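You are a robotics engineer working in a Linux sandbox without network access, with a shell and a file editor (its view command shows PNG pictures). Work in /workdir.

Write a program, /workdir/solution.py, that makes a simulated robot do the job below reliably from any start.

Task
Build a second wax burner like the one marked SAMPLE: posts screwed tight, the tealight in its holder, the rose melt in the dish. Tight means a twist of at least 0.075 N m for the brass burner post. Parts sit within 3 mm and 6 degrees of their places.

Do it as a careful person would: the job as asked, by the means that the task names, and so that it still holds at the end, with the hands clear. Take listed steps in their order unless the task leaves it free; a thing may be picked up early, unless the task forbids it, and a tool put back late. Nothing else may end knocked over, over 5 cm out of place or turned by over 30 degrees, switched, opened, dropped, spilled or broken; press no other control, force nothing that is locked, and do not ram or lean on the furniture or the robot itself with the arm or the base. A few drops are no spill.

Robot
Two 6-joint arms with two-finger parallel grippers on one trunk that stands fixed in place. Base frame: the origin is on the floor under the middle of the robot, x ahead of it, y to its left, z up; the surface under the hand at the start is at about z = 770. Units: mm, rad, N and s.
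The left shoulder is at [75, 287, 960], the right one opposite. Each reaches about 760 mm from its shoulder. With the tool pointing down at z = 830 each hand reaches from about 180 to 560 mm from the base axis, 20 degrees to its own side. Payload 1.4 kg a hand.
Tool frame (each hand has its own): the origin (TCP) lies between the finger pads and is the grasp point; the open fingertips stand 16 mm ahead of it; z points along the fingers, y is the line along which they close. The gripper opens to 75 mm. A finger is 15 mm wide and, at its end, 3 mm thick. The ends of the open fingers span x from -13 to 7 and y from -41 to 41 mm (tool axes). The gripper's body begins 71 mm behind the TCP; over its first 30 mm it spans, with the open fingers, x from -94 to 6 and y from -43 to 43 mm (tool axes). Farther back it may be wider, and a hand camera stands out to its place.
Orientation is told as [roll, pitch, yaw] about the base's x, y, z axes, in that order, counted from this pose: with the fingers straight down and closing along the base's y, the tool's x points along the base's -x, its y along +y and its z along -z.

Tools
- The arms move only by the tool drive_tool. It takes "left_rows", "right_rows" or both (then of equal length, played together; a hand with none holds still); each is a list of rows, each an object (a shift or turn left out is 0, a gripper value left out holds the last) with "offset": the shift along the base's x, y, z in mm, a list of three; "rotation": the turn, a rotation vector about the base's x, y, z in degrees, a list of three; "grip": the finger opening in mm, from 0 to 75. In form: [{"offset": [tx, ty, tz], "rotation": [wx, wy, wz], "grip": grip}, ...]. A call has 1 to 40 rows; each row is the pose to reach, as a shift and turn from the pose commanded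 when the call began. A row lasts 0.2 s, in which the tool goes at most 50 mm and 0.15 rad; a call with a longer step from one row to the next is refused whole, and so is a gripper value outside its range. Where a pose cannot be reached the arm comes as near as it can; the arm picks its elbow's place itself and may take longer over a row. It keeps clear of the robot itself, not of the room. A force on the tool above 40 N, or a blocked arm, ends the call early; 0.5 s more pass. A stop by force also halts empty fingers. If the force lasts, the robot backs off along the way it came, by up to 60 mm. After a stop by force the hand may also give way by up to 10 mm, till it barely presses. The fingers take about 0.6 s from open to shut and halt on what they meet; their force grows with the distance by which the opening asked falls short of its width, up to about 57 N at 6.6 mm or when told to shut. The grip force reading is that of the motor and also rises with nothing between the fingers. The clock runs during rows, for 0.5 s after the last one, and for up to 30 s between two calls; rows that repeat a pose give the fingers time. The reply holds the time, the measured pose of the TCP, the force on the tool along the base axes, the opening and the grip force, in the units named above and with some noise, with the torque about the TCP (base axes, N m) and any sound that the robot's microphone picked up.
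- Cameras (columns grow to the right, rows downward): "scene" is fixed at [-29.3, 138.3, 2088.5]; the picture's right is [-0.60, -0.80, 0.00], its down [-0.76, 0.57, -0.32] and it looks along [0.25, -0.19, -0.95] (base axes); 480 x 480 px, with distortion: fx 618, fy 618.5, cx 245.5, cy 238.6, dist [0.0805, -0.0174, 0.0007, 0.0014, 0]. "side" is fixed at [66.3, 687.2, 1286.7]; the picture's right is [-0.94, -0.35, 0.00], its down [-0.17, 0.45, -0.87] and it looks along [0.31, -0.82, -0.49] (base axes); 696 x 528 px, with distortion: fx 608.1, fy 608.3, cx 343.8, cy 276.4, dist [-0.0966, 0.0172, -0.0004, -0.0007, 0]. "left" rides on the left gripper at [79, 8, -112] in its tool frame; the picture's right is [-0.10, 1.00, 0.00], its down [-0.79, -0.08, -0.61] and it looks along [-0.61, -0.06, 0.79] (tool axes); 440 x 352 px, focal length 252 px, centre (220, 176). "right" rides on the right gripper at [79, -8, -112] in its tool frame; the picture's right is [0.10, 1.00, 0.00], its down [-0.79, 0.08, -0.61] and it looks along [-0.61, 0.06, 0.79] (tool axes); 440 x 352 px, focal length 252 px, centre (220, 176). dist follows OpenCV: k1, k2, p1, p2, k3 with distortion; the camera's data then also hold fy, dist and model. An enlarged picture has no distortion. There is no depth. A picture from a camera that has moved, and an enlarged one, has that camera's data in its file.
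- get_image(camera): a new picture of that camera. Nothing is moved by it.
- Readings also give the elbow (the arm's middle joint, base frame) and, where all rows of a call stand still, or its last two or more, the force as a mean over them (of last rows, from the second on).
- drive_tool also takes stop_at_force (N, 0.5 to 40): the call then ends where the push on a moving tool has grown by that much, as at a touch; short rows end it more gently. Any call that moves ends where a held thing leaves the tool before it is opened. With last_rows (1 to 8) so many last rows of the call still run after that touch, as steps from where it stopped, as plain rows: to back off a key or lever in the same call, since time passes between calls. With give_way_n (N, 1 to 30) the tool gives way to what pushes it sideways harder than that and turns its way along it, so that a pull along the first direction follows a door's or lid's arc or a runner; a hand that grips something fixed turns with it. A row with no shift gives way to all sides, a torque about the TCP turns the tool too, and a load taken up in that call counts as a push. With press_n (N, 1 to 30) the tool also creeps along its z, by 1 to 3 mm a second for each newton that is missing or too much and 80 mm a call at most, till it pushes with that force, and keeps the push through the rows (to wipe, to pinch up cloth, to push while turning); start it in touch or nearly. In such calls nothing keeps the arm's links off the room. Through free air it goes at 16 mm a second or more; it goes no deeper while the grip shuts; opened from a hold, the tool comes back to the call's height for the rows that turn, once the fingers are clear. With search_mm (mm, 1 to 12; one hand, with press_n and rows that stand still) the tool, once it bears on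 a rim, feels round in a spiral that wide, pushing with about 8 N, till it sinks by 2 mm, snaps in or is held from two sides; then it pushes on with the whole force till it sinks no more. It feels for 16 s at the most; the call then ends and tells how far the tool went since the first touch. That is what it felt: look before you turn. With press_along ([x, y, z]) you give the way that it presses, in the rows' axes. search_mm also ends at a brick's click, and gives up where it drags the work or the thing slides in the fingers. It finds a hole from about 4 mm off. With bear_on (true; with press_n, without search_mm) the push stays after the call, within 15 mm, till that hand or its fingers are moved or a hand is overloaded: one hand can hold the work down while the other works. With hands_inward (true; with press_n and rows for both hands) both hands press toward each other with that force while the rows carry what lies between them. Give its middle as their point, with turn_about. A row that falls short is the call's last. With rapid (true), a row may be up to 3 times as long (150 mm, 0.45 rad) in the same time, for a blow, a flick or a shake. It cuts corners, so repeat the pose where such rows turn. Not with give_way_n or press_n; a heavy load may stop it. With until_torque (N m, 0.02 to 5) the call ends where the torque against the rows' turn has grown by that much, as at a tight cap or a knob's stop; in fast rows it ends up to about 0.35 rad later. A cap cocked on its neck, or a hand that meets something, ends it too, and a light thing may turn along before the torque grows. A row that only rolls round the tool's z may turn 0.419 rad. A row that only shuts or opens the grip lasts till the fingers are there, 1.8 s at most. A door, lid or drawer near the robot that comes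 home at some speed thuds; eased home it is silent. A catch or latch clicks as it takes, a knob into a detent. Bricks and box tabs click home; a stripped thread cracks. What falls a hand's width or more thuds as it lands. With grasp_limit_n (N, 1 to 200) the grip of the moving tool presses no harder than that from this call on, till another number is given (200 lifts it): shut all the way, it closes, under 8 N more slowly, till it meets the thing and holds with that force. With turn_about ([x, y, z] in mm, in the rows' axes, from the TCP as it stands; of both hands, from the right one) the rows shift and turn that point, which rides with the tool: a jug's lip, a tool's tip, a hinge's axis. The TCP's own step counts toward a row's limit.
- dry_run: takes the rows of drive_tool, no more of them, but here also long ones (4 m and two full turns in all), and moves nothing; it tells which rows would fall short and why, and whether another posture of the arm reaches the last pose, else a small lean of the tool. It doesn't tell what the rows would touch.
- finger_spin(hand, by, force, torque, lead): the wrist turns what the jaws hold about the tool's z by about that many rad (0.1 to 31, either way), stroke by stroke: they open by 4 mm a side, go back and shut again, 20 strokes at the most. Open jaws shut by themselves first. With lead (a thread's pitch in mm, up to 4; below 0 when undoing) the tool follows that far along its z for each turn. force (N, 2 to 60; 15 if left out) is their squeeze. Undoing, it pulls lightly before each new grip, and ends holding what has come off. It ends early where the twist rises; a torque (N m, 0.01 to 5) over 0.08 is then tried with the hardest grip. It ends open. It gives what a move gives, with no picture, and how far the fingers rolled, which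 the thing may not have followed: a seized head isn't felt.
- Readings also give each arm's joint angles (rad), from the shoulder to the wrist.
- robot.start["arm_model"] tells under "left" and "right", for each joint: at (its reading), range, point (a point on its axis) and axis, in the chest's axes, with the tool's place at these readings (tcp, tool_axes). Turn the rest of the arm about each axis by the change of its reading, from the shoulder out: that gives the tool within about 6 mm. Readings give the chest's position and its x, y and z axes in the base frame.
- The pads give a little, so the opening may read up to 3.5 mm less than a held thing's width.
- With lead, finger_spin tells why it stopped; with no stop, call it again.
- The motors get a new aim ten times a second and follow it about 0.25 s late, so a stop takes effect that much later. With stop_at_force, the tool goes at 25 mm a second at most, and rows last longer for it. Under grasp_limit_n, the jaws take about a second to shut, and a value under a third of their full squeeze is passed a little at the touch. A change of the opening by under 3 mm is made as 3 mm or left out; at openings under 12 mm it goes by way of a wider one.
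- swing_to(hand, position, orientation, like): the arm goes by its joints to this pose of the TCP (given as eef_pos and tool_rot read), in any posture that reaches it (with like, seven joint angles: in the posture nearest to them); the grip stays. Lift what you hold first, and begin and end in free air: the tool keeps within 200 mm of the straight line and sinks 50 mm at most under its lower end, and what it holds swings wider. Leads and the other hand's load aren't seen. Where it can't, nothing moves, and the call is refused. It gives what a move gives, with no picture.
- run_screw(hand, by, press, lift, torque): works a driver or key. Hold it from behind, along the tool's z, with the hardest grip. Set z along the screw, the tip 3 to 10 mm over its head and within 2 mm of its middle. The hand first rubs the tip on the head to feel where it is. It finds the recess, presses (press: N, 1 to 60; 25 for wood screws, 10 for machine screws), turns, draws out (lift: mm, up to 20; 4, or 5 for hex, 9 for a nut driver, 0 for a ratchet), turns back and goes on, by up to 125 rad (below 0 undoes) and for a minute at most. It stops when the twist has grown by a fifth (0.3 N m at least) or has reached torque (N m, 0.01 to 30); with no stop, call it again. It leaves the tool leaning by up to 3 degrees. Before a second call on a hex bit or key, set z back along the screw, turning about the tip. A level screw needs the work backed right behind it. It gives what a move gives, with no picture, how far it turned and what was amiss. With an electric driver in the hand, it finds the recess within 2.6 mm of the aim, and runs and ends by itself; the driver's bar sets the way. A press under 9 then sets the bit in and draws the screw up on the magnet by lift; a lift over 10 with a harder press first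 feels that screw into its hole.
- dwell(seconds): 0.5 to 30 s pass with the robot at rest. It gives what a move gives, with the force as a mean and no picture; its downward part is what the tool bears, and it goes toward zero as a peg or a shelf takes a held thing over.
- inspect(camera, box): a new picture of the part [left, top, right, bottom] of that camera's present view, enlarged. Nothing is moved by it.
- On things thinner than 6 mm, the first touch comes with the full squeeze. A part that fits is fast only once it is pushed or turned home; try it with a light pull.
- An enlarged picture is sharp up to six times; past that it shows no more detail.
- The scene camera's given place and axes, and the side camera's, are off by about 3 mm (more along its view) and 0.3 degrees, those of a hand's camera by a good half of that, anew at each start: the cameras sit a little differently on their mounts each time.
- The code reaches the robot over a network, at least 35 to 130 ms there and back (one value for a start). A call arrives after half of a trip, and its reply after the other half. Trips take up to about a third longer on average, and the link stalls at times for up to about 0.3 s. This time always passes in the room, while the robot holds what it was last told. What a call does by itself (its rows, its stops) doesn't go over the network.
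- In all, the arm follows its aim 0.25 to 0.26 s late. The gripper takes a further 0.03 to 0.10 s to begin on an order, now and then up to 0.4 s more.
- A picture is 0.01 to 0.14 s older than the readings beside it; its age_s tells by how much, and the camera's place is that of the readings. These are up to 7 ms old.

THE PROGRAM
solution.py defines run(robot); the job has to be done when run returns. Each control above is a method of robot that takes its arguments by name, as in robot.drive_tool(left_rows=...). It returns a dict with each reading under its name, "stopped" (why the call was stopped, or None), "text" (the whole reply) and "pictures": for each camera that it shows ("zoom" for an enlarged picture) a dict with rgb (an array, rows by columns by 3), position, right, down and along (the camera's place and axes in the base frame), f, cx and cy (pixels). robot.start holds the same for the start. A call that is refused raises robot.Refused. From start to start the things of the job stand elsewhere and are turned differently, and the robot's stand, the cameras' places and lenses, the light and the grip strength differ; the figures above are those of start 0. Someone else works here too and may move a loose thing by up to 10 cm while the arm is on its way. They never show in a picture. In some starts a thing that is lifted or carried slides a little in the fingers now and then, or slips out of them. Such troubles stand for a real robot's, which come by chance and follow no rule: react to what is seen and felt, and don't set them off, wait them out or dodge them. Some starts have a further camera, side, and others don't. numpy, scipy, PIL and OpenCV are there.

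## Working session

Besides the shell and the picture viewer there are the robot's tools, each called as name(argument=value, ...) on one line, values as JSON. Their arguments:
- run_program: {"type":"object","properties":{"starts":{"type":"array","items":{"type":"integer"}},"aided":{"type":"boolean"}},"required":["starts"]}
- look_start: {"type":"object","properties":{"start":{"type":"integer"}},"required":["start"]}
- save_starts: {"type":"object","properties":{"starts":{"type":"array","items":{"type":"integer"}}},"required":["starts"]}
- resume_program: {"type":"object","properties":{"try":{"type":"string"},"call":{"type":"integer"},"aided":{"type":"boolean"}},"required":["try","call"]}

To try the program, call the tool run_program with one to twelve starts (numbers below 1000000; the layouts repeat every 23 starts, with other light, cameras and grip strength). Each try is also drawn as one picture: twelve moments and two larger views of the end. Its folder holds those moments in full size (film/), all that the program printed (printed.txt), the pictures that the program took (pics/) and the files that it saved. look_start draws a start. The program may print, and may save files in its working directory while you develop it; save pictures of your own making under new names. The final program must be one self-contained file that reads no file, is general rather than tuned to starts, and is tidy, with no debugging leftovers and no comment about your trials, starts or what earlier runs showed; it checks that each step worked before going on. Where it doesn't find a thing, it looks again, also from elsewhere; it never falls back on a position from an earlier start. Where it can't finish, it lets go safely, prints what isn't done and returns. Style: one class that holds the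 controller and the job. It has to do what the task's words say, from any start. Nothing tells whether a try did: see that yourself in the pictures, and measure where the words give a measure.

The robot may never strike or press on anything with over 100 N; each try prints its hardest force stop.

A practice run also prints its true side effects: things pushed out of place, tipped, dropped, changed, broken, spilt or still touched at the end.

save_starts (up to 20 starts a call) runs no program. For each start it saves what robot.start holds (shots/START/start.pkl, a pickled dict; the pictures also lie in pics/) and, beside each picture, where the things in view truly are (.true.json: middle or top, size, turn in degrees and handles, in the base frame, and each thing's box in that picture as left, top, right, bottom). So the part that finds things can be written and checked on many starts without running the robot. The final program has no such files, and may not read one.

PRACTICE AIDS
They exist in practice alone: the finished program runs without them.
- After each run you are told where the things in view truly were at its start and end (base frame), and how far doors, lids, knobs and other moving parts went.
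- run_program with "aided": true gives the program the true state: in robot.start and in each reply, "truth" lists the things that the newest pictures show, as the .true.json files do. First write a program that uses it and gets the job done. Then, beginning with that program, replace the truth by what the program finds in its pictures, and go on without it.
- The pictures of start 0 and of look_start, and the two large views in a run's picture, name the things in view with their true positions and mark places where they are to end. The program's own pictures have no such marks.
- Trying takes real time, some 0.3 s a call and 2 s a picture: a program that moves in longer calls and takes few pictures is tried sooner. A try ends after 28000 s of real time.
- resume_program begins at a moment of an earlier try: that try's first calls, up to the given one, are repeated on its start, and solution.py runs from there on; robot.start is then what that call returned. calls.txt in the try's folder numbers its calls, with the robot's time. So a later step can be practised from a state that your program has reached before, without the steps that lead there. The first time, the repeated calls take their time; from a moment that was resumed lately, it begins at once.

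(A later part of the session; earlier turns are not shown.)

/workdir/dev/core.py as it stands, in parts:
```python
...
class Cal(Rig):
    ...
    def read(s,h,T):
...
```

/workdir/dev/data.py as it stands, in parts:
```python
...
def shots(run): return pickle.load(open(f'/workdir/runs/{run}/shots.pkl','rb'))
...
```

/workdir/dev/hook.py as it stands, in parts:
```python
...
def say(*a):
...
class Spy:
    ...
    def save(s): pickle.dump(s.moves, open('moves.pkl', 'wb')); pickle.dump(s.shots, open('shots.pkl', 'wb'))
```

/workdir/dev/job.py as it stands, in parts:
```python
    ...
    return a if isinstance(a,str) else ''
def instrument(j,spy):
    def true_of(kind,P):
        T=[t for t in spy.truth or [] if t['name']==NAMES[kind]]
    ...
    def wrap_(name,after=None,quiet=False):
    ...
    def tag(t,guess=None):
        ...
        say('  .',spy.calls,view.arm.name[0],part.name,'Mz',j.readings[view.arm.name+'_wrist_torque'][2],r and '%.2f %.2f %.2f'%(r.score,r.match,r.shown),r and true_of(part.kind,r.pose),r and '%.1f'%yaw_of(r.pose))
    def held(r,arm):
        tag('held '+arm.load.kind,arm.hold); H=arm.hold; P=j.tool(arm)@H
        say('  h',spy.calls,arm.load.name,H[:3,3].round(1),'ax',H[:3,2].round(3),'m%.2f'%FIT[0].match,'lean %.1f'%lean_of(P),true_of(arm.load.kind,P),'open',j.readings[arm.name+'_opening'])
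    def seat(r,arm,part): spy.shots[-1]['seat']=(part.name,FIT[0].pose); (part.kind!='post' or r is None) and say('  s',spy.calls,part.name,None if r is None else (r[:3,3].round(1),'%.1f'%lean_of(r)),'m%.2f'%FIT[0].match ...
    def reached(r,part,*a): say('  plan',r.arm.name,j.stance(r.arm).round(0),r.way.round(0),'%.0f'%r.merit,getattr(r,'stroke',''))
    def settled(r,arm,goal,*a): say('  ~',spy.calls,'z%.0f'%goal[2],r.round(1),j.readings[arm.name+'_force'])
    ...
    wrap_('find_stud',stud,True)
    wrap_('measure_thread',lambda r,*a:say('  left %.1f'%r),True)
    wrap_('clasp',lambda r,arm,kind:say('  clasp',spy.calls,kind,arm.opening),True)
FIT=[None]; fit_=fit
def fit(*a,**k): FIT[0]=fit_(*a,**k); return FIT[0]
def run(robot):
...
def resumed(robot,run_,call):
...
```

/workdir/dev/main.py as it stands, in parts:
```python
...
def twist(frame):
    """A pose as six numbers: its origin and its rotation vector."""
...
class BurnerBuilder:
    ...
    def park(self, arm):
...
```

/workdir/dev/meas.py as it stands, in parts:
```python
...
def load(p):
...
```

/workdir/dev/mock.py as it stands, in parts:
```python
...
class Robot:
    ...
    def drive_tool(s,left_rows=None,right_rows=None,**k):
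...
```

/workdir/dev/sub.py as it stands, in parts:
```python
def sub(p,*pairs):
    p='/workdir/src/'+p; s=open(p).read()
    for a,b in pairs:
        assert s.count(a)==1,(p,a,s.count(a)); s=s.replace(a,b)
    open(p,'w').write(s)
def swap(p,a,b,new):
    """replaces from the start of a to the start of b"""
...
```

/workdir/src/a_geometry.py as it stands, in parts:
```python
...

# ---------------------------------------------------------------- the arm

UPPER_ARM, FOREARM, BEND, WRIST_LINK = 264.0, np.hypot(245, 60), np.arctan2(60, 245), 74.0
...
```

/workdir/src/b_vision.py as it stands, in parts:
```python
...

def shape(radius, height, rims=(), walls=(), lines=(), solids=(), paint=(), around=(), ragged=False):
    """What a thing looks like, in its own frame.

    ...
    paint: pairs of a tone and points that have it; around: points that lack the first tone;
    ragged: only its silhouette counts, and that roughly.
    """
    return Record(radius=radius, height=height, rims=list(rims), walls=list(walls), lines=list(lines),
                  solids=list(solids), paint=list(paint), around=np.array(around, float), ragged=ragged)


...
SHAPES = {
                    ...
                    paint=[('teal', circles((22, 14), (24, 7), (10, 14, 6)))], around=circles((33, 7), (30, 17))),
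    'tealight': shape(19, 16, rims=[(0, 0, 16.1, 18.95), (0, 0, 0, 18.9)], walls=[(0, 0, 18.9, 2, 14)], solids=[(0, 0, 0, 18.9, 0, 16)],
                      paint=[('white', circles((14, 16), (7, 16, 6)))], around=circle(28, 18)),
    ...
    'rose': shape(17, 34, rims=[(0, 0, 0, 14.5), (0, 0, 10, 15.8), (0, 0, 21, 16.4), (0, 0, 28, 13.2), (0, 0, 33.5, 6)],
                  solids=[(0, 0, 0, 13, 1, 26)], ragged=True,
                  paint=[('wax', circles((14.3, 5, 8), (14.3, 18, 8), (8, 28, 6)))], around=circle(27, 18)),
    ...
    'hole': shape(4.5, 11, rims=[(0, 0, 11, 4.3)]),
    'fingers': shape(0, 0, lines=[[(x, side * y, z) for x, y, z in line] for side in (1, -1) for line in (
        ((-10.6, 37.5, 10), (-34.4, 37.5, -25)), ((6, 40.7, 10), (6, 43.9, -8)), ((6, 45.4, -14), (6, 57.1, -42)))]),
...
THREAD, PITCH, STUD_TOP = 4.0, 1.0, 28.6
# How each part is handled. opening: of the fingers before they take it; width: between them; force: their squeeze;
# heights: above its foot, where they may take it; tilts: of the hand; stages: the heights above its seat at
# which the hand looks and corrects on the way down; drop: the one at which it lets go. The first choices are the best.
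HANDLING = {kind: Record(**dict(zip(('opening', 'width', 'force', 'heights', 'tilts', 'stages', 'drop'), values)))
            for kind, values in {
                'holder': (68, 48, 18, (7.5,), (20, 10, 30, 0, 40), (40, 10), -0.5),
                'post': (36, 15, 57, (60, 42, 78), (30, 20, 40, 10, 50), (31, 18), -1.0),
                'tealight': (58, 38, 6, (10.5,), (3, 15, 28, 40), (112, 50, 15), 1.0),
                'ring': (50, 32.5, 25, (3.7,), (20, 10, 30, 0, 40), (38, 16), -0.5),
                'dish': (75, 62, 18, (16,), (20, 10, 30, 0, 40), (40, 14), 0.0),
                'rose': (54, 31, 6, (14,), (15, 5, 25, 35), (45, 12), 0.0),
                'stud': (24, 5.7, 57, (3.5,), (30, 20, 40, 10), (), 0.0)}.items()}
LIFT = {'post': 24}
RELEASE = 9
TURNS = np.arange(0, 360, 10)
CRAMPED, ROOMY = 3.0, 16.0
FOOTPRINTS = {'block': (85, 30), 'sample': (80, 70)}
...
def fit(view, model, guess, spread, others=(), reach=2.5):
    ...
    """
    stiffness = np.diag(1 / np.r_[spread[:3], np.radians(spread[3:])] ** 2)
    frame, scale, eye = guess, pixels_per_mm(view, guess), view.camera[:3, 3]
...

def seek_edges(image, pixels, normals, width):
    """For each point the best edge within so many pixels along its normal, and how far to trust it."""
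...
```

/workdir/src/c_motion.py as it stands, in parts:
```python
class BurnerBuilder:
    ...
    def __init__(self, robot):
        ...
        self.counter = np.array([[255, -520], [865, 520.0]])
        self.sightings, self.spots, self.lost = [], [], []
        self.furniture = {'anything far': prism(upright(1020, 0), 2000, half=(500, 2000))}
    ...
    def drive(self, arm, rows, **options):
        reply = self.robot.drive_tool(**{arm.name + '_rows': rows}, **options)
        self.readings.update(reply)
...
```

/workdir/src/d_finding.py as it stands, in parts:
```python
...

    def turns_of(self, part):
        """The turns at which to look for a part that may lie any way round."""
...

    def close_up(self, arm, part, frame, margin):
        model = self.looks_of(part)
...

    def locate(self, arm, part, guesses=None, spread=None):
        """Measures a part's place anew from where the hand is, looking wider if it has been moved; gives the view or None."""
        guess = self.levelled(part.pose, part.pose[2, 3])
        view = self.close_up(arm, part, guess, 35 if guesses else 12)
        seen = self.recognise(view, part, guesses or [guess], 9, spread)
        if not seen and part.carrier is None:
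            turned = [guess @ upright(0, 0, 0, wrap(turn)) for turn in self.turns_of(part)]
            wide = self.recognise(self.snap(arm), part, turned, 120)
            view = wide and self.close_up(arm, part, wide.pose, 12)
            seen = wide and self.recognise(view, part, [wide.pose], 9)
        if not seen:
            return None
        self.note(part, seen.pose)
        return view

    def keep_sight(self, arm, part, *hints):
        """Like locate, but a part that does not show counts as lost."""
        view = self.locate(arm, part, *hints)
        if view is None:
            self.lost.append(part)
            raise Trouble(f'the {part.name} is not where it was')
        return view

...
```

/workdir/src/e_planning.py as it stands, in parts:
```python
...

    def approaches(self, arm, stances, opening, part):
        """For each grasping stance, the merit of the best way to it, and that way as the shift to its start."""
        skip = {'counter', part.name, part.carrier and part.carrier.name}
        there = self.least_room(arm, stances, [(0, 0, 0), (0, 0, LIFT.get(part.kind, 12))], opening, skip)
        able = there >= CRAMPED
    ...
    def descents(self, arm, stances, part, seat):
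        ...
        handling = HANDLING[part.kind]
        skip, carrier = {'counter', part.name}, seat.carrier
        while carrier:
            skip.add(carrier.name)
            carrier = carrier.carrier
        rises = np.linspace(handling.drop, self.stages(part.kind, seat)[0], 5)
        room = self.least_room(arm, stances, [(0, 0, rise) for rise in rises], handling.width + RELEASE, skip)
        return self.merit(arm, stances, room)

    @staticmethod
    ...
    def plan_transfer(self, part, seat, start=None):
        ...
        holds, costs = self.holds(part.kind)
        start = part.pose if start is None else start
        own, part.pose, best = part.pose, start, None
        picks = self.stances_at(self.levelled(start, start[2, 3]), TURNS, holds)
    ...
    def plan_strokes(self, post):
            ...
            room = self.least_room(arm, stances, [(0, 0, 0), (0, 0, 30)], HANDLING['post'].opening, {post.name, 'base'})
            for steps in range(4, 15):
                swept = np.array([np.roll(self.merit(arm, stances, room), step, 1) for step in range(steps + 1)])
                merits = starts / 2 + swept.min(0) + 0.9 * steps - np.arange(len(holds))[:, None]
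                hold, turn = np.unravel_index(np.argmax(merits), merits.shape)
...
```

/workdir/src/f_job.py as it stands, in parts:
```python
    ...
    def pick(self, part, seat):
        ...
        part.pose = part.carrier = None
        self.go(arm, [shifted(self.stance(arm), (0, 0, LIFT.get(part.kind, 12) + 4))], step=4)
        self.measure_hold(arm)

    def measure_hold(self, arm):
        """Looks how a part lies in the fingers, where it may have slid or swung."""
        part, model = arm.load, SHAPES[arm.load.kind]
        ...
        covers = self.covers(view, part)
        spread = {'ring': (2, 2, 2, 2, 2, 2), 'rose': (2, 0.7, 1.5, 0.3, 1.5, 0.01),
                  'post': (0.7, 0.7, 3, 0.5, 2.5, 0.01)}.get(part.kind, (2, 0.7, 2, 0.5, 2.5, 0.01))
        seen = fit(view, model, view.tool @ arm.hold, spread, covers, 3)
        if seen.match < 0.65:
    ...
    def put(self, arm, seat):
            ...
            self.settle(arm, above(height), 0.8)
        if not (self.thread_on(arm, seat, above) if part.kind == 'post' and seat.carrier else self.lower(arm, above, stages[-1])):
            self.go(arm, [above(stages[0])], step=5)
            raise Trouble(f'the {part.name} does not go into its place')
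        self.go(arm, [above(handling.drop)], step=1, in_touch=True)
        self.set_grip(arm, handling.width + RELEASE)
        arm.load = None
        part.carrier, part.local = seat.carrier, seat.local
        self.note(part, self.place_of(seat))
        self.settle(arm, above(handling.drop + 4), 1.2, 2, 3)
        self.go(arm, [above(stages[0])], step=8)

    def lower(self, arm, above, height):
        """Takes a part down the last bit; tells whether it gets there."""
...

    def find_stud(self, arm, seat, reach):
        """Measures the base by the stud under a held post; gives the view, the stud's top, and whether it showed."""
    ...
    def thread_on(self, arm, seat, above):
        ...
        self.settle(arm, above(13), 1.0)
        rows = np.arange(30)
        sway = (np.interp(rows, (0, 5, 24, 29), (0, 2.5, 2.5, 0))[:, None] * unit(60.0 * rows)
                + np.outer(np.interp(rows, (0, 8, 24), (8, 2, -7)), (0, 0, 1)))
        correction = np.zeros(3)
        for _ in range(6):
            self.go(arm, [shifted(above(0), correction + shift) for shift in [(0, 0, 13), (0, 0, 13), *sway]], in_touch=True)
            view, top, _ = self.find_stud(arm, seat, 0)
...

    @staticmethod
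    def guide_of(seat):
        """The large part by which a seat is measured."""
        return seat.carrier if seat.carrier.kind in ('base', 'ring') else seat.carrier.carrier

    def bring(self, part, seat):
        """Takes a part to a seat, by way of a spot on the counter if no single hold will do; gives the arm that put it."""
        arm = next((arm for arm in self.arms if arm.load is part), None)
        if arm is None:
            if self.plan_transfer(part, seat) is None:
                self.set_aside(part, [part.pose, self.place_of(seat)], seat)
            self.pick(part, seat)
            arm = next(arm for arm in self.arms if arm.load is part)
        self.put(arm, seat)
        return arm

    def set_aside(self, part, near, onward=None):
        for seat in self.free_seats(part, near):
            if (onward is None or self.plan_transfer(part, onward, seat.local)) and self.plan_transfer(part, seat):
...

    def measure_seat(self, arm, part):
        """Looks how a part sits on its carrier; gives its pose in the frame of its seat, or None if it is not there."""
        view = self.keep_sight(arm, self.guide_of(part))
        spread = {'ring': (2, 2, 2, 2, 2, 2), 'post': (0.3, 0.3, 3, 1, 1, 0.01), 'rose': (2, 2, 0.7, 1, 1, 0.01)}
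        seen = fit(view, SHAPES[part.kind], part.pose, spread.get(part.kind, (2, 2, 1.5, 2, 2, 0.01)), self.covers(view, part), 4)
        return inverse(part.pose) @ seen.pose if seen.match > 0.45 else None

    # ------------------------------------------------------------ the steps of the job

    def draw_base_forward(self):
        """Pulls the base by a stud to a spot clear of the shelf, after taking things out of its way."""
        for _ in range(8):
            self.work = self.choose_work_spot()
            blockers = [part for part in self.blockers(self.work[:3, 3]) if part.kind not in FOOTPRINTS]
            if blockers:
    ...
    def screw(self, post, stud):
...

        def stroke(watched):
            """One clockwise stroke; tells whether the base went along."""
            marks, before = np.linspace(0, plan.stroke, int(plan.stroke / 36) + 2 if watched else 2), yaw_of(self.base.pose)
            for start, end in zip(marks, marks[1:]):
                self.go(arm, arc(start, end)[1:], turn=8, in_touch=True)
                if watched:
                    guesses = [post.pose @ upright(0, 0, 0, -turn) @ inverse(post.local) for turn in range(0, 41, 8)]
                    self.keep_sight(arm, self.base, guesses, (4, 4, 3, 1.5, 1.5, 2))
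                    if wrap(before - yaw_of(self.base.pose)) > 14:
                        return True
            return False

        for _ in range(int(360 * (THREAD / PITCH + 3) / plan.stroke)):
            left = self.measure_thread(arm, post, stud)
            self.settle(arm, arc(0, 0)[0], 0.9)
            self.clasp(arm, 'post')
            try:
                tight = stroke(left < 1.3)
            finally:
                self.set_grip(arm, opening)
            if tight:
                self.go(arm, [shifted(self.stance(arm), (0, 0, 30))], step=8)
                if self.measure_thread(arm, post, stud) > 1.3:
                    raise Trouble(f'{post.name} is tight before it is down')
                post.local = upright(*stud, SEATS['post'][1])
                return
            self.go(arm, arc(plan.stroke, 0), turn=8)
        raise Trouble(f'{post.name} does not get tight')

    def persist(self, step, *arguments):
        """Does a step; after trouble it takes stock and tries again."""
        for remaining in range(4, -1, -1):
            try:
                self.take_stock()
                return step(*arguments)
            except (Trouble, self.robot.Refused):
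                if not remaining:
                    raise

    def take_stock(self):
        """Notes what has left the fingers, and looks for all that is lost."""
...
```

```bash
cd /workdir/dev; python3 - <<'EOF'
from sub import *
sub('b_vision.py',("rims=[(0, 0, 16.1, 18.95), (0, 0, 0, 18.9)], walls=[(0, 0, 18.9, 2, 14)], solids=[(0, 0, 0, 18.9, 0, 16)],",
 "rims=[(0, 0, 16.1, 18.6), (0, 0, 0, 18.9)], walls=[(0, 0, 18.9, 2, 14)],\n                      solids=[(0, 0, 0, 18.6, 0, 16)],"))
swap('b_vision.py',"# How each part is handled.","RELEASE = 9",'''# How each part is handled. opening: of the fingers before they take it; width: between them; force: their squeeze;
# heights: above its foot, where they may take it; tilts: of the hand; stages: the heights above its seat at which
# the hand looks and corrects on the way down; sway: the height from which it circles, the depth to which it presses
# and the circle's radius; surround: the height of what stands round it in its seat. The first choices are the best.
HANDLING = {kind: Record(**dict(zip(('opening', 'width', 'force', 'heights', 'tilts', 'stages', 'sway', 'surround'), values)))
            for kind, values in {
                'holder': (68, 48, 25, (7,), (20, 10, 30, 0, 40), (40, 13), (8, 5, 2.5), 4),
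                'post': (36, 15, 57, (60, 42, 78), (30, 20, 40, 10, 50), (31, 18), (8, 7, 2.5), 0),
                'tealight': (58, 38, 6, (8.5,), (3, 15, 28, 40), (112, 50, 17), None, 9),
                'ring': (50, 32.5, 25, (3.7,), (20, 10, 30, 0, 40), (38, 18), (13, 3, 2), 0),
                'dish': (75, 62, 18, (13,), (20, 10, 30, 0, 40), (40, 16), (6, 3, 2), 1),
                'rose': (54, 31, 6, (14,), (15, 5, 25, 35), (45, 12), None, 0),
                'stud': (24, 5.7, 57, (3.5,), (30, 20, 40, 10), (), None, 0)}.items()}
LIFT = {'post': 24}
''')
sub('b_vision.py',("RELEASE = 9\n","RELEASE = 9\nTIGHT = 0.12\n"))
sub('a_geometry.py',('''# ---------------------------------------------------------------- the arm
''','''def sway(top, depth, radius):
    """Shifts that go round a small circle while they sink from a height to a depth."""
    rows = np.arange(30)
    return (np.interp(rows, (0, 5, 24, 29), (0, radius, radius, 0))[:, None] * unit(60.0 * rows)
            + np.outer(np.interp(rows, (0, 24), (top, -depth)), (0, 0, 1)))


# ---------------------------------------------------------------- the arm
'''))
sub('c_motion.py',("self.sightings, self.spots, self.lost = [], [], []","self.sightings, self.spots, self.lost, self.setbacks = [], [], [], []\n        self.work = self.busy = None"),
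 ("""        reply = self.robot.drive_tool(""","""        self.busy = arm
        reply = self.robot.drive_tool("""))
swap('d_finding.py',"    def locate(self","    def keep_sight",'''    def locate(self, arm, part, guesses=None, spread=None):
        """Measures a part's place anew from where the hand is, looking wider if it has been moved; gives the view or None."""
        guess = self.levelled(part.pose, TABLE if part.carrier is None else part.pose[2, 3])
        view = self.close_up(arm, part, guess, 35 if guesses else 12)
        seen = self.recognise(view, part, guesses or [guess], 9, spread)
        if not seen or seen.match < 0.7:
            fits = [fit(view, self.looks_of(part), one, spread or self.spread_of(part), self.covers(view, part), 4)
                    for one in guesses or [guess]]
            seen = max([one for one in fits if one.match > 0.62 and one.shown > 0.2] + [seen] * bool(seen),
                       key=lambda one: one.match, default=None)
        if not seen and part.carrier is None:
            turned = [guess @ upright(0, 0, 0, wrap(turn)) for turn in self.turns_of(part)]
            wide = self.recognise(self.snap(arm), part, turned, 120)
            view = wide and self.close_up(arm, part, wide.pose, 12)
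            seen = wide and self.recognise(view, part, [wide.pose], 9)
        if not seen:
            return None
        turn = yaw_of(seen.pose) - yaw_of(guess)
        self.note(part, seen.pose @ upright(0, 0, 0, wrap(turn, self.symmetry(part)) - turn))
        return view

''')
swap('d_finding.py',"    def turns_of(self","    def close_up",'''    def symmetry(self, part):
        """The least turn after which a part looks the same."""
        posts = [rider.local for rider in self.riders(part) if rider.kind == 'post']
        if part.kind == 'block':
            return 180 if sum(local[0, 3] for local in posts) ** 2 < 100 else 360
        return 360 if part.kind == 'sample' or len(posts) % 3 else 120

    def turns_of(self, part):
        """The turns at which to look for a part that may lie any way round."""
        marked = part.kind == 'block' or any(rider.kind == 'post' for rider in self.riders(part))
        return range(0, self.symmetry(part), 10) if marked else [0]

    @staticmethod
    def spread_of(part):
        return 4, 4, 1.5 if part.carrier or part.kind == 'base' else 0.5, 0.3, 0.3, {'base': 2, 'ring': 2, 'block': 6}.get(part.kind, 0.01)

    def recognise(self, view, part, guesses, reach, spread=None):
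        """A part's fit in a view, within reach of the guessed poses; None if it does not show there."""
        seen = examine(view, self.looks_of(part), guesses, grid(reach, reach, 3 + reach / 80),
                       spread or self.spread_of(part), self.covers(view, part), self.marks_of(part))
        return seen if seen and seen.score > 0.42 else None

''')
swap('e_planning.py',"    @staticmethod\n    def merit","    def approaches",'''    def merit(self, arm, stances, room):
        """How good stances are: roomy, facing away from the shoulder, and unlike those that have led to trouble."""
        ahead = np.degrees(np.arctan2(stances[..., 1] - 300 * arm.side, stances[..., 0] - 60))
        merits = np.where(room >= CRAMPED, room - np.abs(wrap(stances[..., 3] - ahead)) / 40, -np.inf)
        for stance in [stance for one, stance in self.setbacks if one is arm]:
            merits = merits - 8 * np.exp(-np.sum(((stances - stance) / [80, 80, 150, 35, 15, 30]) ** 2, -1))
        return merits

    def outlook(self, arm, stances, point):
        """A merit for how much of the base the hand's camera shows, with no other post in the way of a point."""
        cameras = frames(stances) @ arm.eye
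        local = (carry(self.base.pose, circle(64, 20)) - cameras[..., None, :3, 3]) @ cameras[..., :3, :3]
        merits = 10 * np.all(np.abs(local[..., :2]) < [0.85, 0.68] * local[..., 2:], -1).mean(-1)
        posts = [self.bulk(part) for part in self.riders(self.base) if part.kind == 'post' and gap(part.pose, pose(point)) > 20]
        if posts:
            eyes = cameras[..., :3, 3].reshape(-1, 3)
            lines = np.concatenate([np.linspace(eyes, point + [0, 0, rise], 14, axis=1) for rise in (0, 40)], 1)
            merits += distances(np.dstack([lines, 0 * lines[..., 0]]), posts).clip(0, 14).reshape(merits.shape) - 14
        return merits - 10

''')
sub('e_planning.py',("""        rises = np.linspace(handling.drop, self.stages(part.kind, seat)[0], 5)
        room = self.least_room(arm, stances, [(0, 0, rise) for rise in rises], handling.width + RELEASE, skip)
        return self.merit(arm, stances, room)
""","""        rises = np.linspace(0, self.stages(part.kind, seat)[0], 5)
        room = self.least_room(arm, stances, [(0, 0, rise) for rise in rises], handling.width + RELEASE, skip)
        merits = self.merit(arm, stances, room)
        if 'base' in skip and part.kind in ('post', 'tealight'):
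            merits += self.outlook(arm, shifted(stances, (0, 0, 25)), self.place_of(seat)[:3, 3])
        return merits
"""),
("""            for steps in range(4, 15):
                swept = np.array([np.roll(self.merit(arm, stances, room), step, 1) for step in range(steps + 1)])
                merits = starts / 2 +""","""            starts += self.outlook(arm, stances, post.pose[:3, 3])
            for steps in range(4, 15):
                swept = np.array([np.roll(self.merit(arm, stances, room), step, 1) for step in range(steps + 1)])
                merits = starts / 2 +"""))
sub('f_job.py',("""        self.go(arm, [shifted(self.stance(arm), (0, 0, LIFT.get(part.kind, 12) + 4))], step=4)
""","""        start = self.stance(arm)
        for rise in np.linspace(0, LIFT.get(part.kind, 12) + 2, 4)[1:]:
            self.go(arm, [shifted(start, (0, 0, rise))], step=4)
"""),
("""        if not (self.thread_on(arm, seat, above) if part.kind == 'post' and seat.carrier else self.lower(arm, above, stages[-1])):
""","""        if not (self.thread_on if part.kind == 'post' and seat.carrier is self.base else self.lower)(arm, seat, above):
"""),
("""        self.go(arm, [above(handling.drop)], step=1, in_touch=True)
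        self.set_grip(arm, handling.width + RELEASE)
""","""        drop = self.drop_height(arm, seat)
        self.go(arm, [above(drop - 1)], step=1, in_touch=True)
        self.set_grip(arm, handling.width + RELEASE)
"""),("above(handling.drop + 4)","above(drop + 4)"),
("""        rows = np.arange(30)
        sway = (np.interp(rows, (0, 5, 24, 29), (0, 2.5, 2.5, 0))[:, None] * unit(60.0 * rows)
                + np.outer(np.interp(rows, (0, 8, 24), (8, 2, -7)), (0, 0, 1)))
        correction = np.zeros(3)
""","""        shifts, correction = [(0, 0, 13), (0, 0, 13), *sway(*HANDLING['post'].sway)], np.zeros(3)
"""),("for shift in [(0, 0, 13), (0, 0, 13), *sway]]","for shift in shifts]"))
swap('f_job.py',"    def lower(self","    def find_stud",'''    @staticmethod
    def drop_height(arm, seat):
        """The height above its seat at which a held part is let go, so that the fingertips touch nothing."""
        tips = carry(inverse(arm.hold), [(6, 0, 16), (-6, 0, 16)])[:, 2].min()
        return max(0, HANDLING[arm.load.kind].surround + 1 - tips) if seat.carrier else 0

    def lower(self, arm, seat, above):
        """Takes a part down the last bit, circling a little into a close fit; tells whether it gets there."""
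        handling, drop = HANDLING[arm.load.kind], self.drop_height(arm, seat)
        if handling.sway and seat.carrier:
            self.settle(arm, above(handling.sway[0] + 2), 0.8, 4, 3)
            self.go(arm, [shifted(above(0), shift) for shift in sway(*handling.sway)], in_touch=True)
        else:
            for height in (7, 2):
                self.settle(arm, above(drop + height), 0.7, 4, 2)
        return self.stance(arm)[2] - above(drop)[2] < 4.5

''')
swap('f_job.py',"    def measure_seat(self","    # ------------------------------------------------------------ the steps",'''    def measure_seat(self, arm, part):
        """Looks how a part sits on its carrier; gives its pose in the frame of its seat, or None if it is not there."""
        view = self.keep_sight(arm, self.guide_of(part))
        model, starts = SHAPES[part.kind], [part.pose]
        spread = {'ring': (1.5, 1.5, 1.5, 2, 2, 2), 'post': (0.3, 0.3, 3, 1, 1, 0.01),
                  'rose': (2, 2, 0.5, 1, 1, 0.01)}.get(part.kind, (1.5, 1.5, 1, 2, 2, 0.01))
        if part.kind != 'post':
            view = self.close_up(arm, part, part.pose, 10)
            starts += [part.pose @ pose((0, 0, model.radius / 12), 0.08 * unit(way)) for way in range(0, 360, 60)]
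        seen = max((fit(view, model, start, spread, self.covers(view, part), 3) for start in starts),
                   key=lambda one: one.match - lean_of(inverse(part.pose) @ one.pose) / 100)
        return inverse(part.pose) @ seen.pose if seen.match > 0.45 else None

''')
swap('f_job.py',"        def stroke(watched):","    def take_stock",'''        def stroke(watched):
            """One clockwise stroke; tells whether the twist rose to that of a tight post, or the base went along."""
            marks, before = np.linspace(0, plan.stroke, int(plan.stroke / 50) + 2 if watched else 2), yaw_of(self.base.pose)
            for start, end in zip(marks, marks[1:]):
                stopped = self.move(arm, arc(start, end)[1:], turn=8, in_touch=True, until_torque=TIGHT)
                if stopped:
                    return True
                if watched:
                    guesses = [post.pose @ upright(0, 0, 0, -turn) @ inverse(post.local) for turn in range(0, 41, 8)]
                    self.keep_sight(arm, self.base, guesses, (4, 4, 3, 1.5, 1.5, 2))
                    if wrap(before - yaw_of(self.base.pose)) > 14:
                        return True
            return False

        for _ in range(int(360 * (THREAD / PITCH + 3) / plan.stroke)):
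            left = self.measure_thread(arm, post, stud)
            self.settle(arm, arc(0, 0)[0], 0.9)
            self.clasp(arm, 'post')
            try:
                tight = stroke(left < 0.5)
            finally:
                self.set_grip(arm, opening)
            if tight:
                self.go(arm, [shifted(self.stance(arm), (0, 0, 30))], step=8)
                if self.measure_thread(arm, post, stud) > 1.3:
                    raise Trouble(f'{post.name} is tight before it is down')
                post.local = upright(*stud, SEATS['post'][1])
                return
            self.go(arm, arc(plan.stroke, 0), turn=8)
        raise Trouble(f'{post.name} does not get tight')

    def persist(self, step, *arguments):
        """Does a step; after trouble it takes stock and tries again in another way."""
        self.setbacks = []
        for remaining in range(5, -1, -1):
            try:
                self.take_stock()
                return step(*arguments)
            except (Trouble, self.robot.Refused):
                if not remaining:
                    raise
                self.setbacks.append((self.busy, self.stance(self.busy)))

''')
s=open('job.py').read()
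s=s.replace("    wrap_('measure_thread'","""    wrap_('move',lambda r,arm,*a:r and say('  STOP',spy.calls,r[:110],j.readings[arm.name+'_wrist_torque'],j.readings[arm.name+'_force']),True)
    wrap_('lower',lambda r,arm,st,above:say('  lower',spy.calls,r,(j.stance(arm)-above(0))[:3].round(1),'drop %.1f'%j.drop_height(arm,st),j.readings[arm.name+'_force']),True)
    wrap_('measure_thread'""",1)
s=s.replace("""'m%.2f'%FIT[0].match)
    def reached""","""true_of(part.kind,part.pose@r) if r is not None else '')
    def reached""").replace("spy.shots[-1]['seat']=(part.name,FIT[0].pose);","spy.shots[-1]['seat']=(part.name,part.pose@r if r is not None else part.pose); part.kind!='post' and tag('');")
s=s.replace("'m%.2f'%FIT[0].match,'lean","'m%.2f'%max(f.match for f in FITS[spy.calls]),'lean")
s=s.replace("def fit(*a,**k): FIT[0]=fit_(*a,**k); return FIT[0]","FITS={}; SPY=[]\ndef fit(*a,**k): FIT[0]=fit_(*a,**k); FITS.setdefault(SPY[0].calls,[]).append(FIT[0]); return FIT[0]").replace("def instrument(j,spy):","def instrument(j,spy):\n    SPY.append(spy)")
open('job.py','w').write(s)
EOF
grep -n "drop" ../src/*.py | grep -v "drop_height" | cut -c1-140; ./mk job
```

```text
../src/f_job.py:100:        self.go(arm, [above(drop - 1)], step=1, in_touch=True)
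../src/f_job.py:105:        self.settle(arm, above(drop + 4), 1.2, 2, 3)
../src/f_job.py:122:                self.settle(arm, above(drop + height), 0.7, 4, 2)
../src/f_job.py:123:        return self.stance(arm)[2] - above(drop)[2] < 4.5
1715 solution.py
```

```bash
cd /workdir/dev; cat > rest_body.py <<'EOF'
def run(robot):
    j,spy=resumed(robot,'030_start22',653)
    try:
        for p in j.riders(j.base):
            if p.kind=='post': p.local[2,3]=20
        for name in ('tealight', 'ring', 'dish', 'rose'): j.persist(j.install, j.parts[name])
        for arm in j.arms: j.park(arm)
    except Exception: say(traceback.format_exc())
    spy.save()
EOF
./mkx rest
```

```text
1724 solution.py
```

resume_program(try="030_start22", call=653, aided=true)

```text
start 22: the program ran to its end; ended at 1348 s after 39 calls; force stops 0; side effects: none; picture: runs/031_start22/film.png
truly, at the start (base frame, mm): slate burner base middle [409.0, 25.0, 784.0], turned -89.0 degrees; tealight holder middle [330.0, -137.0, 777.0], turned 51.0 degrees; tealight middle [302.0, -26.0, 778.0], turned -57.0 degrees; wooden burner ring middle [407.0, -271.0, 776.0], turned -110.0 degrees; melting dish middle [465.0, -132.0, 782.0], turned 86.0 degrees; wax rose melt middle [364.0, 219.0, 787.0], turned -137.0 degrees; brass burner post middle [447.0, 268.0, 824.0], turned -88.0 degrees; brass burner post middle [448.0, 213.0, 824.0], turned -88.0 degrees; brass burner post middle [450.0, 158.0, 824.0], turned -88.0 degrees; post block middle [448.0, 213.0, 781.0], turned -88.0 degrees; small candle box middle [618.0, 90.0, 1147.0], turned -92.0 degrees; small candle box middle [628.0, 370.0, 1147.0], turned -90.0 degrees; sample wax burner middle [632.0, -180.0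, 846.0], turned -90.0 degrees
truly, at the end (base frame, mm): slate burner base middle [353.0, 83.0, 784.0], turned -146.0 degrees; tealight holder middle [353.0, 83.0, 793.0], turned 5.0 degrees; tealight middle [353.0, 83.0, 799.0], turned -53.0 degrees; wooden burner ring middle [407.0, -271.0, 776.0], turned -110.0 degrees; melting dish middle [465.0, -132.0, 782.0], turned 86.0 degrees; wax rose melt middle [364.0, 219.0, 787.0], turned -137.0 degrees; brass burner post middle [378.0, 45.0, 838.0], turned 174.0 degrees; brass burner post middle [373.0, 125.0, 838.0], turned -156.0 degrees; brass burner post middle [307.0, 80.0, 838.0], turned -137.0 degrees; post block middle [440.0, 216.0, 781.0], turned -87.0 degrees; measuring jug middle [414.0, -533.0, 830.0], turned 70.0 degrees; small candle box middle [618.0, 90.0, 1147.0], turned -92.0 degrees; small candle box middle [628.0, 190.0, 1147.0], turned -95.0 degrees; six-petal silicone mould middle [628.0, -350.0, 1119.0], turned 90.0 degrees; small candle box middle [618.0, 280.0, 1147.0], turned -85.0 degrees; sample wax burner middle [632.0, -180.0, 846.0], turned -90.0 degrees
truly, parts that move: top hutch drawer slides from 0 (shut) to 368 (open) mm: 0 at the start, 0 to 0 on the way, 0 at the end; left hutch door turns from 0 (shut) to 108 (open) degrees: 0 at the start, 0 to 0 on the way, 0 at the end; middle hutch drawer slides from 0 (shut) to 368 (open) mm: 0 at the start, 0 to 0 on the way, 0 at the end
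```

```bash
cd /workdir/dev; ./lg ../runs/031_start22 | grep -v '~' | cut -c1-150 | head -70
```

```text
0 1293s install tealight
0 1293s pick tealight seat:holder
 . 3 l tealight Mz -0.01 0.72 0.72 1.00 [ 0.7 -1.3 -0.2] 0.0
 . 6 l tealight Mz 0.02 0.68 0.68 1.00 [ 0.4 -1.1 -0. ] 0.0
 plan left [311. 298. 793. 0. 3. 0.] [ 0. 0. 48.] 18 
 clasp 9 tealight 37.1
 h 13 tealight [ 1.4 -0.2 21.2] ax [-0.07 0. -1. ] m0.89 lean 1.4 [-1.1 -2.1 1.6] open 37.1
13 1311s put left seat:holder
 . 16 l base Mz 0.0 0.59 0.78 0.75 [0.3 0.1 1.2] -56.2
 h 17 tealight [ 1.9 -0.2 20.2] ax [-0.07 0. -1. ] m0.96 lean 0.4 [ 0.6 -1.2 1.7] open 37.1
 . 22 l base Mz 0.0 0.76 0.79 0.79 [0.7 0.9 1.4] -56.0
 h 23 tealight [ 1.8 -0.2 20.2] ax [-0.07 0. -1. ] m1.00 lean 0.1 [1.3 0.3 1.3] open 37.1
 . 26 l base Mz 0.01 0.69 0.80 0.72 [0.4 1.1 1.2] -56.1
 h 27 tealight [ 1.6 -0.2 20.3] ax [-0.04 0. -1. ] m0.92 lean 2.0 [1. 0.1 1.2] open 37.1
 lower 30 True [ 0.1 -0.5 8.5] drop 5.8 [0.2, -1.6, 2]
 . 36 l base Mz 0.0 0.72 0.77 1.00 [ 0.3 -0.1 1.5] -56.2
 s 37 tealight (array([-1.1, 0.4, 2.8]), 2.0) [0.2 0.7 3.8]
37 !!! install Trouble(the tealight does not sit right)
37 1346s install tealight
37 1346s set_aside tealight seat:holder
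37 !!! set_aside Trouble(there is no free spot for the tealight)
37 1346s install tealight
37 1346s set_aside tealight seat:holder
37 !!! set_aside Trouble(there is no free spot for the tealight)
37 1346s install tealight
37 1346s set_aside tealight seat:holder
37 !!! set_aside Trouble(there is no free spot for the tealight)
37 1346s install tealight
37 1346s set_aside tealight seat:holder
37 !!! set_aside Trouble(there is no free spot for the tealight)
37 1346s install tealight
37 1346s set_aside tealight seat:holder
37 !!! set_aside Trouble(there is no free spot for the tealight)
Traceback (most recent call last):
 File "solution.py", line 1721, in run
 for name in (tealight, ring, dish, rose): j.persist(j.install, j.parts[name])
 File "solution.py", line 1666, in g
 try: r=f(*a,**k)
 File "solution.py", line 1593, in persist
 return step(*arguments)
 File "solution.py", line 1666, in g
 try: r=f(*a,**k)
 File "solution.py", line 1511, in install
 arm = self.bring(part, Record(carrier=self.parts[carrier], local=upright(0, 0, height)))
 File "solution.py", line 1451, in bring
 self.set_aside(part, [part.pose, self.place_of(seat)], seat)
 File "solution.py", line 1666, in g
 try: r=f(*a,**k)
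 File "solution.py", line 1462, in set_aside
 raise Trouble(fthere is no free spot for the {part.name})
<run_path>.Trouble: there is no free spot for the tealight
```

```bash
cd /workdir/dev; python3 - <<'EOF'
from sub import *
sub('b_vision.py',("around=(), ragged=False):","around=(), ragged=False, fuzz=0.12):"),
("    ragged: only its silhouette counts, and that roughly.\n","    ragged: only its silhouette counts, and that roughly; fuzz: how far its seen radius may be off.\n"),
("ragged=ragged)","ragged=ragged, fuzz=fuzz)"),
("rims=[(0, 0, 16.1, 18.6), (0, 0, 0, 18.9)]","rims=[(0, 0, 16.1, 18.7), (0, 0, 0, 18.9)]"),("solids=[(0, 0, 0, 18.6, 0, 16)],","solids=[(0, 0, 0, 18.7, 0, 16)], fuzz=0.35,"),
("ragged=True,","ragged=True, fuzz=0.6,"),
("'tealight': (58, 38, 6, (8.5,),","'tealight': (58, 38, 6, (9.5, 12),"))
swap('b_vision.py',"    stiffness = np.diag(1 / np.r_","def seek_edges",'''    stiffness = np.diag(1 / np.r_[spread[:3], np.radians(spread[3:]), model.fuzz / max(model.radius, 1)] ** 2)
    frame, swell, scale, eye = guess, 0.0, pixels_per_mm(view, guess), view.camera[:3, 3]
    image, least = contrasts(view, model, guess), max(1.5, (2.5 if model.ragged else 0.6) * scale)

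    def placed(points, step):
        return carry(frame @ pose(step[:3], step[3:6]), points * (1 + (swell + step[6]) * np.array([1, 1, 0])))

    for width in np.geomspace(max(reach * scale, least), least, 6):
        points, ways = outline(model, carry(inverse(frame), eye))
        world = carry(frame, points)
        pixels, normals = edge_normals(view, placed(points, np.zeros(7)), ways @ frame[:3, :3].T)
        facing = ~hidden(world, eye, [(model, frame)])
        shown = facing & (sample(view.free, pixels) > 0.99) & ~hidden(world, eye, others)
        if shown.sum() < 10:
            return Record(pose=guess, match=0.0, shown=0.0, doubt=np.eye(6))
        points, normals = points[shown], normals[shown]
        found, trust = seek_edges(image, pixels[shown], normals, width)
        for noise in np.maximum(width / np.array([2, 3, 5, 7]), least / 5):
            misses = np.array([np.sum((project(view, placed(points, step)) - found) * normals, 1)
                               for step in 1e-4 * np.eye(8, 7, -1)])
            slopes, miss = (misses[1:] - misses[0]) / 1e-4, misses[0]
            weighed = slopes * trust / (noise ** 2 + miss ** 2) / 4
            step = np.linalg.solve(weighed @ slopes.T + stiffness,
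                                   -weighed @ miss - stiffness @ np.r_[twist(inverse(guess) @ frame), swell])
            frame, swell = frame @ pose(step[:3], step[3:6]), swell + step[6]
    stiffness[:6] /= 1000
    return Record(pose=frame, match=np.mean(trust * (np.abs(miss) < 0.45 * least)), shown=shown.sum() / facing.sum(),
                  doubt=np.linalg.inv(weighed @ slopes.T + stiffness)[:6, :6])


''')
sub('b_vision.py',("'fingers': shape(0, 0, lines=","'fingers': shape(0, 0, fuzz=1e-4, lines="))
sub('e_planning.py',("""        skip = {'counter', part.name, part.carrier and part.carrier.name}
""","""        skip = {'counter', part.name, *self.names_under(part)}
"""),("""        skip, carrier = {'counter', part.name}, seat.carrier
        while carrier:
            skip.add(carrier.name)
            carrier = carrier.carrier
""","""        skip = {'counter', part.name, *self.names_under(seat)}
"""),("    def approaches(self","""    def names_under(self, thing):
        return [thing.carrier.name, *self.names_under(thing.carrier)] if thing.carrier else []

    def approaches(self"""),
("""        start = part.pose if start is None else start
""","""        if start is None:
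            start = part.pose
            costs = costs + [20 * self.drop_height(part.kind, hold, part) for hold in holds]
"""),("    @staticmethod\n    def stages(","""    @staticmethod
    def drop_height(kind, hold, seat):
        \"\"\"How far above its seat a held part has to stay so that the fingertips touch nothing.\"\"\"
        tips = carry(inverse(hold), [(6, 0, 16), (-6, 0, 16)])[:, 2].min()
        return max(0, HANDLING[kind].surround + 1 - tips) if seat.carrier else 0

    @staticmethod
    def stages("""))
swap('f_job.py',"    @staticmethod\n    def drop_height","    def lower(","")
sub('f_job.py',("drop = self.drop_height(arm, seat)\n        self.go","drop = self.drop_height(part.kind, arm.hold, seat)\n        self.go"),("HANDLING[arm.load.kind], self.drop_height(arm, seat)","HANDLING[arm.load.kind], self.drop_height(arm.load.kind, arm.hold, seat)"),
("""        self.measure_hold(arm)

    def measure_hold(self, arm):
        \"\"\"Looks how a part lies in the fingers, where it may have slid or swung.\"\"\"""","""        self.measure_hold(arm, 1.3)

    def measure_hold(self, arm, doubt=0.3):
        \"\"\"Looks how a part lies in the fingers, where it may have slid or swung; doubt: how well that is known.\"\"\""""),
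("""        spread = {'ring': (2, 2, 2, 2, 2, 2), 'rose': (2, 0.7, 1.5, 0.3, 1.5, 0.01),
                  'post': (0.7, 0.7, 3, 0.5, 2.5, 0.01)}.get(part.kind, (2, 0.7, 2, 0.5, 2.5, 0.01))
""","""        spread = {'ring': (2, 2, 2, 2, 2, 2), 'rose': (doubt, 0.7, 1.3, 0.3, 1, 0.01),
                  'post': (1, 0.7, 2, 0.5, 2.5, 0.01)}.get(part.kind, (doubt, 0.7, 1.3, 0.5, 2.5, 0.01))
"""),("'rose': (2, 2, 0.5, 1, 1, 0.01)}.get(part.kind, (1.5, 1.5, 1, 2, 2, 0.01))","'rose': (2, 2, 0.3, 1, 1, 0.01)}.get(part.kind, (1.5, 1.5, 0.6, 2, 2, 0.01))"))
s=open('job.py').read(); s=s.replace("j.drop_height(arm,st)","j.drop_height(arm.load.kind,arm.hold,st)").replace("def held(r,arm):","def held(r,arm,*a):"); open('job.py','w').write(s)
EOF
./mkx rest
```

```text
1732 solution.py
```

resume_program(try="030_start22", call=653, aided=true)

```text
start 22: the program ran to its end; ended at 1538 s after 161 calls; force stops 0; side effects: none; picture: runs/032_start22/film.png
truly, at the start (base frame, mm): slate burner base middle [409.0, 25.0, 784.0], turned -89.0 degrees; tealight holder middle [330.0, -137.0, 777.0], turned 51.0 degrees; tealight middle [302.0, -26.0, 778.0], turned -57.0 degrees; wooden burner ring middle [407.0, -271.0, 776.0], turned -110.0 degrees; melting dish middle [465.0, -132.0, 782.0], turned 86.0 degrees; wax rose melt middle [364.0, 219.0, 787.0], turned -137.0 degrees; brass burner post middle [447.0, 268.0, 824.0], turned -88.0 degrees; brass burner post middle [448.0, 213.0, 824.0], turned -88.0 degrees; brass burner post middle [450.0, 158.0, 824.0], turned -88.0 degrees; post block middle [448.0, 213.0, 781.0], turned -88.0 degrees; small candle box middle [618.0, 90.0, 1147.0], turned -92.0 degrees; small candle box middle [628.0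, 370.0, 1147.0], turned -90.0 degrees; sample wax burner middle [632.0, -180.0, 846.0], turned -90.0 degrees
truly, at the end (base frame, mm): slate burner base middle [353.0, 83.0, 784.0], turned -146.0 degrees; tealight holder middle [353.0, 83.0, 793.0], turned 4.0 degrees; tealight middle [354.0, 83.0, 799.0], turned 67.0 degrees; wooden burner ring middle [353.0, 83.0, 881.0], turned -26.0 degrees; melting dish middle [354.0, 84.0, 887.0], turned 150.0 degrees; wax rose melt middle [354.0, 86.0, 896.0], turned -173.0 degrees; brass burner post middle [378.0, 45.0, 838.0], turned 174.0 degrees; brass burner post middle [373.0, 125.0, 838.0], turned -156.0 degrees; brass burner post middle [307.0, 80.0, 838.0], turned -137.0 degrees; measuring jug middle [414.0, -533.0, 830.0], turned 70.0 degrees; post block middle [440.0, 216.0, 781.0], turned -87.0 degrees; six-petal silicone mould middle [628.0, -350.0, 1119.0], turned 90.0 degrees; small candle box middle [628.0, 370.0, 1147.0], turned -90.0 degrees; small candle box middle [618.0, 280.0, 1147.0], turned -85.0 degrees; top hutch drawer middle [427.0, -250.0, 604.0], slid to 0.0 (shut 0.0, open 368.0); small candle box middle [628.0, 190.0, 1147.0], turned -95.0 degrees
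truly, parts that move: top hutch drawer slides from 0 (shut) to 368 (open) mm: 0 at the start, 0 to 0 on the way, 0 at the end; left hutch door turns from 0 (shut) to 108 (open) degrees: 0 at the start, 0 to 0 on the way, 0 at the end
```

```bash
cd /workdir/dev; ./lg ../runs/032_start22 | grep -v '~' | sed '/^Traceback/,$d' | cut -c1-150 | head -70
```

```text
0 1293s install tealight
0 1293s pick tealight seat:holder
 . 3 l tealight Mz -0.01 0.61 0.61 1.00 [ 0.5 -1.4 -0. ] -0.0
 . 5 l tealight Mz -0.02 0.63 0.63 1.00 [ 0.7 -1.2 -0. ] 0.0
 plan left [311. 297. 797. -0. 3. -0.] [ 0. 0. 48.] 20 
 clasp 7 tealight 37.1
 h 11 tealight [-0.1 -0.3 25.8] ax [-0.08 -0. -1. ] m0.92 lean 1.8 [ 0.5 -2. 0.1] open 37.1
11 1309s put left seat:holder
 . 14 l base Mz -0.01 0.64 0.76 0.75 [ 0.9 -1.1 1. ] -56.2
 h 15 tealight [-0. -0.3 25.4] ax [-0.08 -0. -1. ] m1.00 lean 0.2 [ 0.6 -0.9 -0.1] open 37.1
 . 21 l base Mz 0.02 0.68 0.78 0.81 [ 1.7 -0.4 1.2] -56.1
 h 22 tealight [ 0. -0.3 25.3] ax [-0.07 -0. -1. ] m1.00 lean 0.1 [1.5 0.4 0.6] open 37.1
 . 28 l base Mz 0.02 0.61 0.73 0.74 [ 2. -0.1 1.1] -56.1
 h 29 tealight [ 0.1 -0.2 25.2] ax [-0.07 -0. -1. ] m0.95 lean 0.4 [ 1.8 0. -0.3] open 37.1
 lower 34 True [-0.2 0.1 2.4] drop 1.3 [-0.3, -0.9, 1]
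 . 40 l base Mz -0.06 0.72 0.72 0.95 [ 1.1 -1. 1.2] -56.3
 s 41 tealight (array([1.2, 0.3, 1.6]), 1.3) [ 1.3 -2. 2.3]
41 1352s install ring
41 1352s pick ring seat:base
 . 45 r ring Mz 0.08 0.73 0.73 0.85 [-0.8 1.5 -0.7] -19.5
 . 49 r ring Mz 0.0 0.74 0.74 0.82 [-0.9 0.8 -0.8] -19.6
 plan right [ 397. -312. 789. -10. 20. 0.] [ 0. 0. 48.] 31 
 clasp 56 ring 32.5
 h 60 ring [ 3. 43.1 19.5] ax [-0.35 -0.01 -0.94] m0.66 lean 0.2 [-0.6 0.3 0. ] open 32.5
60 1383s put right seat:base
 . 63 r base Mz 0.03 0.77 0.77 0.44 [-1.5 -0.1 0.8] -56.1
 h 64 ring [ 3. 43.2 19.5] ax [-0.35 -0. -0.94] m0.89 lean 0.3 [-1.1 -0.1 -0.1] open 32.5
 . 69 r base Mz -0.01 0.81 0.85 0.38 [-0.5 -0.8 1.1] -56.2
 h 70 ring [ 2.9 43.2 19.5] ax [-0.35 -0. -0.94] m0.88 lean 0.2 [0.3 0. 0.4] open 32.5
 lower 76 True [ 0.4 0.6 -0.1] drop 0.0 [1.1, 1.2, 0.9]
 . 81 r base Mz 0.0 0.78 0.84 0.67 [ 0.4 -1. 0.7] -56.4
 s 82 ring (array([ 0.1, -0.2, 0. ]), 0.2) [ 0.8 -1.2 -0.3]
82 1420s install dish
82 1420s pick dish seat:ring
 . 85 r dish Mz 0.01 0.82 0.82 1.00 [-1.1 0.2 -0.3] 0.0
 . 89 r dish Mz -0.01 0.79 0.79 1.00 [-1.1 0.4 -0.3] 0.0
 plan right [ 461. -132. 797. -0. 20. -0.] [ 0. 0. 48.] 28 
 clasp 96 dish 61.8
 h 100 dish [ 8. -0.2 27.8] ax [-0.34 0. -0.94] m0.64 lean 0.5 [-1.2 0.6 0.6] open 61.8
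100 1446s put right seat:ring
 . 103 r ring Mz 0.03 0.59 0.59 0.64 [-0.7 0.1 -0.5] -56.0
 h 104 dish [ 8. -0.2 27.9] ax [-0.34 0. -0.94] m0.69 lean 0.4 [-1. 0.2 -0.1] open 61.8
 . 113 r ring Mz -0.04 0.57 0.57 0.68 [ 1.1 -1.4 -0.3] -56.2
 h 114 dish [ 8. -0.1 27.9] ax [-0.34 0. -0.94] m0.75 lean 0.1 [ 0.9 -1. -0.3] open 61.8
 lower 118 True [0.3 0.6 0.6] drop 0.0 [-1.1, -1.2, 0.7]
 . 123 r ring Mz 0.01 0.50 0.50 0.92 [ 0.1 -0.5 -0.5] -56.1
 s 124 dish (array([0.7, 0.7, 0.5]), 0.1) [ 0.1 -0.7 -0.5]
124 1485s install rose
124 1485s pick rose seat:dish
 . 128 l rose Mz -0.06 0.96 0.96 1.00 [ 0. -1.7 0. ] -0.0
 . 130 l rose Mz 0.0 0.96 0.96 1.00 [ 0.1 -1.3 0. ] -0.0
 plan left [362. 219. 799. -20. 15. 0.] [ 0. 0. 48.] 32 
 clasp 132 rose 31.3
 h 136 rose [ 4.1 -0.2 27.1] ax [-0.26 -0. -0.96] m0.98 lean 0.3 [-0.1 -1.2 0.9] open 31.3
136 1505s put left seat:dish
 . 139 l ring Mz 0.04 0.64 0.64 0.80 [ 0.6 0.2 -0. ] -56.3
 h 140 rose [ 4.1 -0.3 27. ] ax [-0.26 -0. -0.96] m0.88 lean 0.3 [ 0.8 -2.6 0.9] open 31.3
 . 143 l ring Mz 0.0 0.67 0.67 0.73 [ 1.3 1. -0.4] -56.0
 h 144 rose [ 4. -0.2 26.7] ax [-0.26 -0. -0.96] m0.71 lean 0.5 [ 1.5 -1. 1.1] open 31.3
 lower 151 True [ 0.6 -0. 3.3] drop 0.0 [0.8, -0.9, 2.4]
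 . 157 l ring Mz -0.04 0.70 0.70 0.94 [ 1.7 1.2 -0.1] -56.2
 s 158 rose (array([0.5, 1. , 0. ]), 0.1) [ 2.8 -1.8 -1.6]
```

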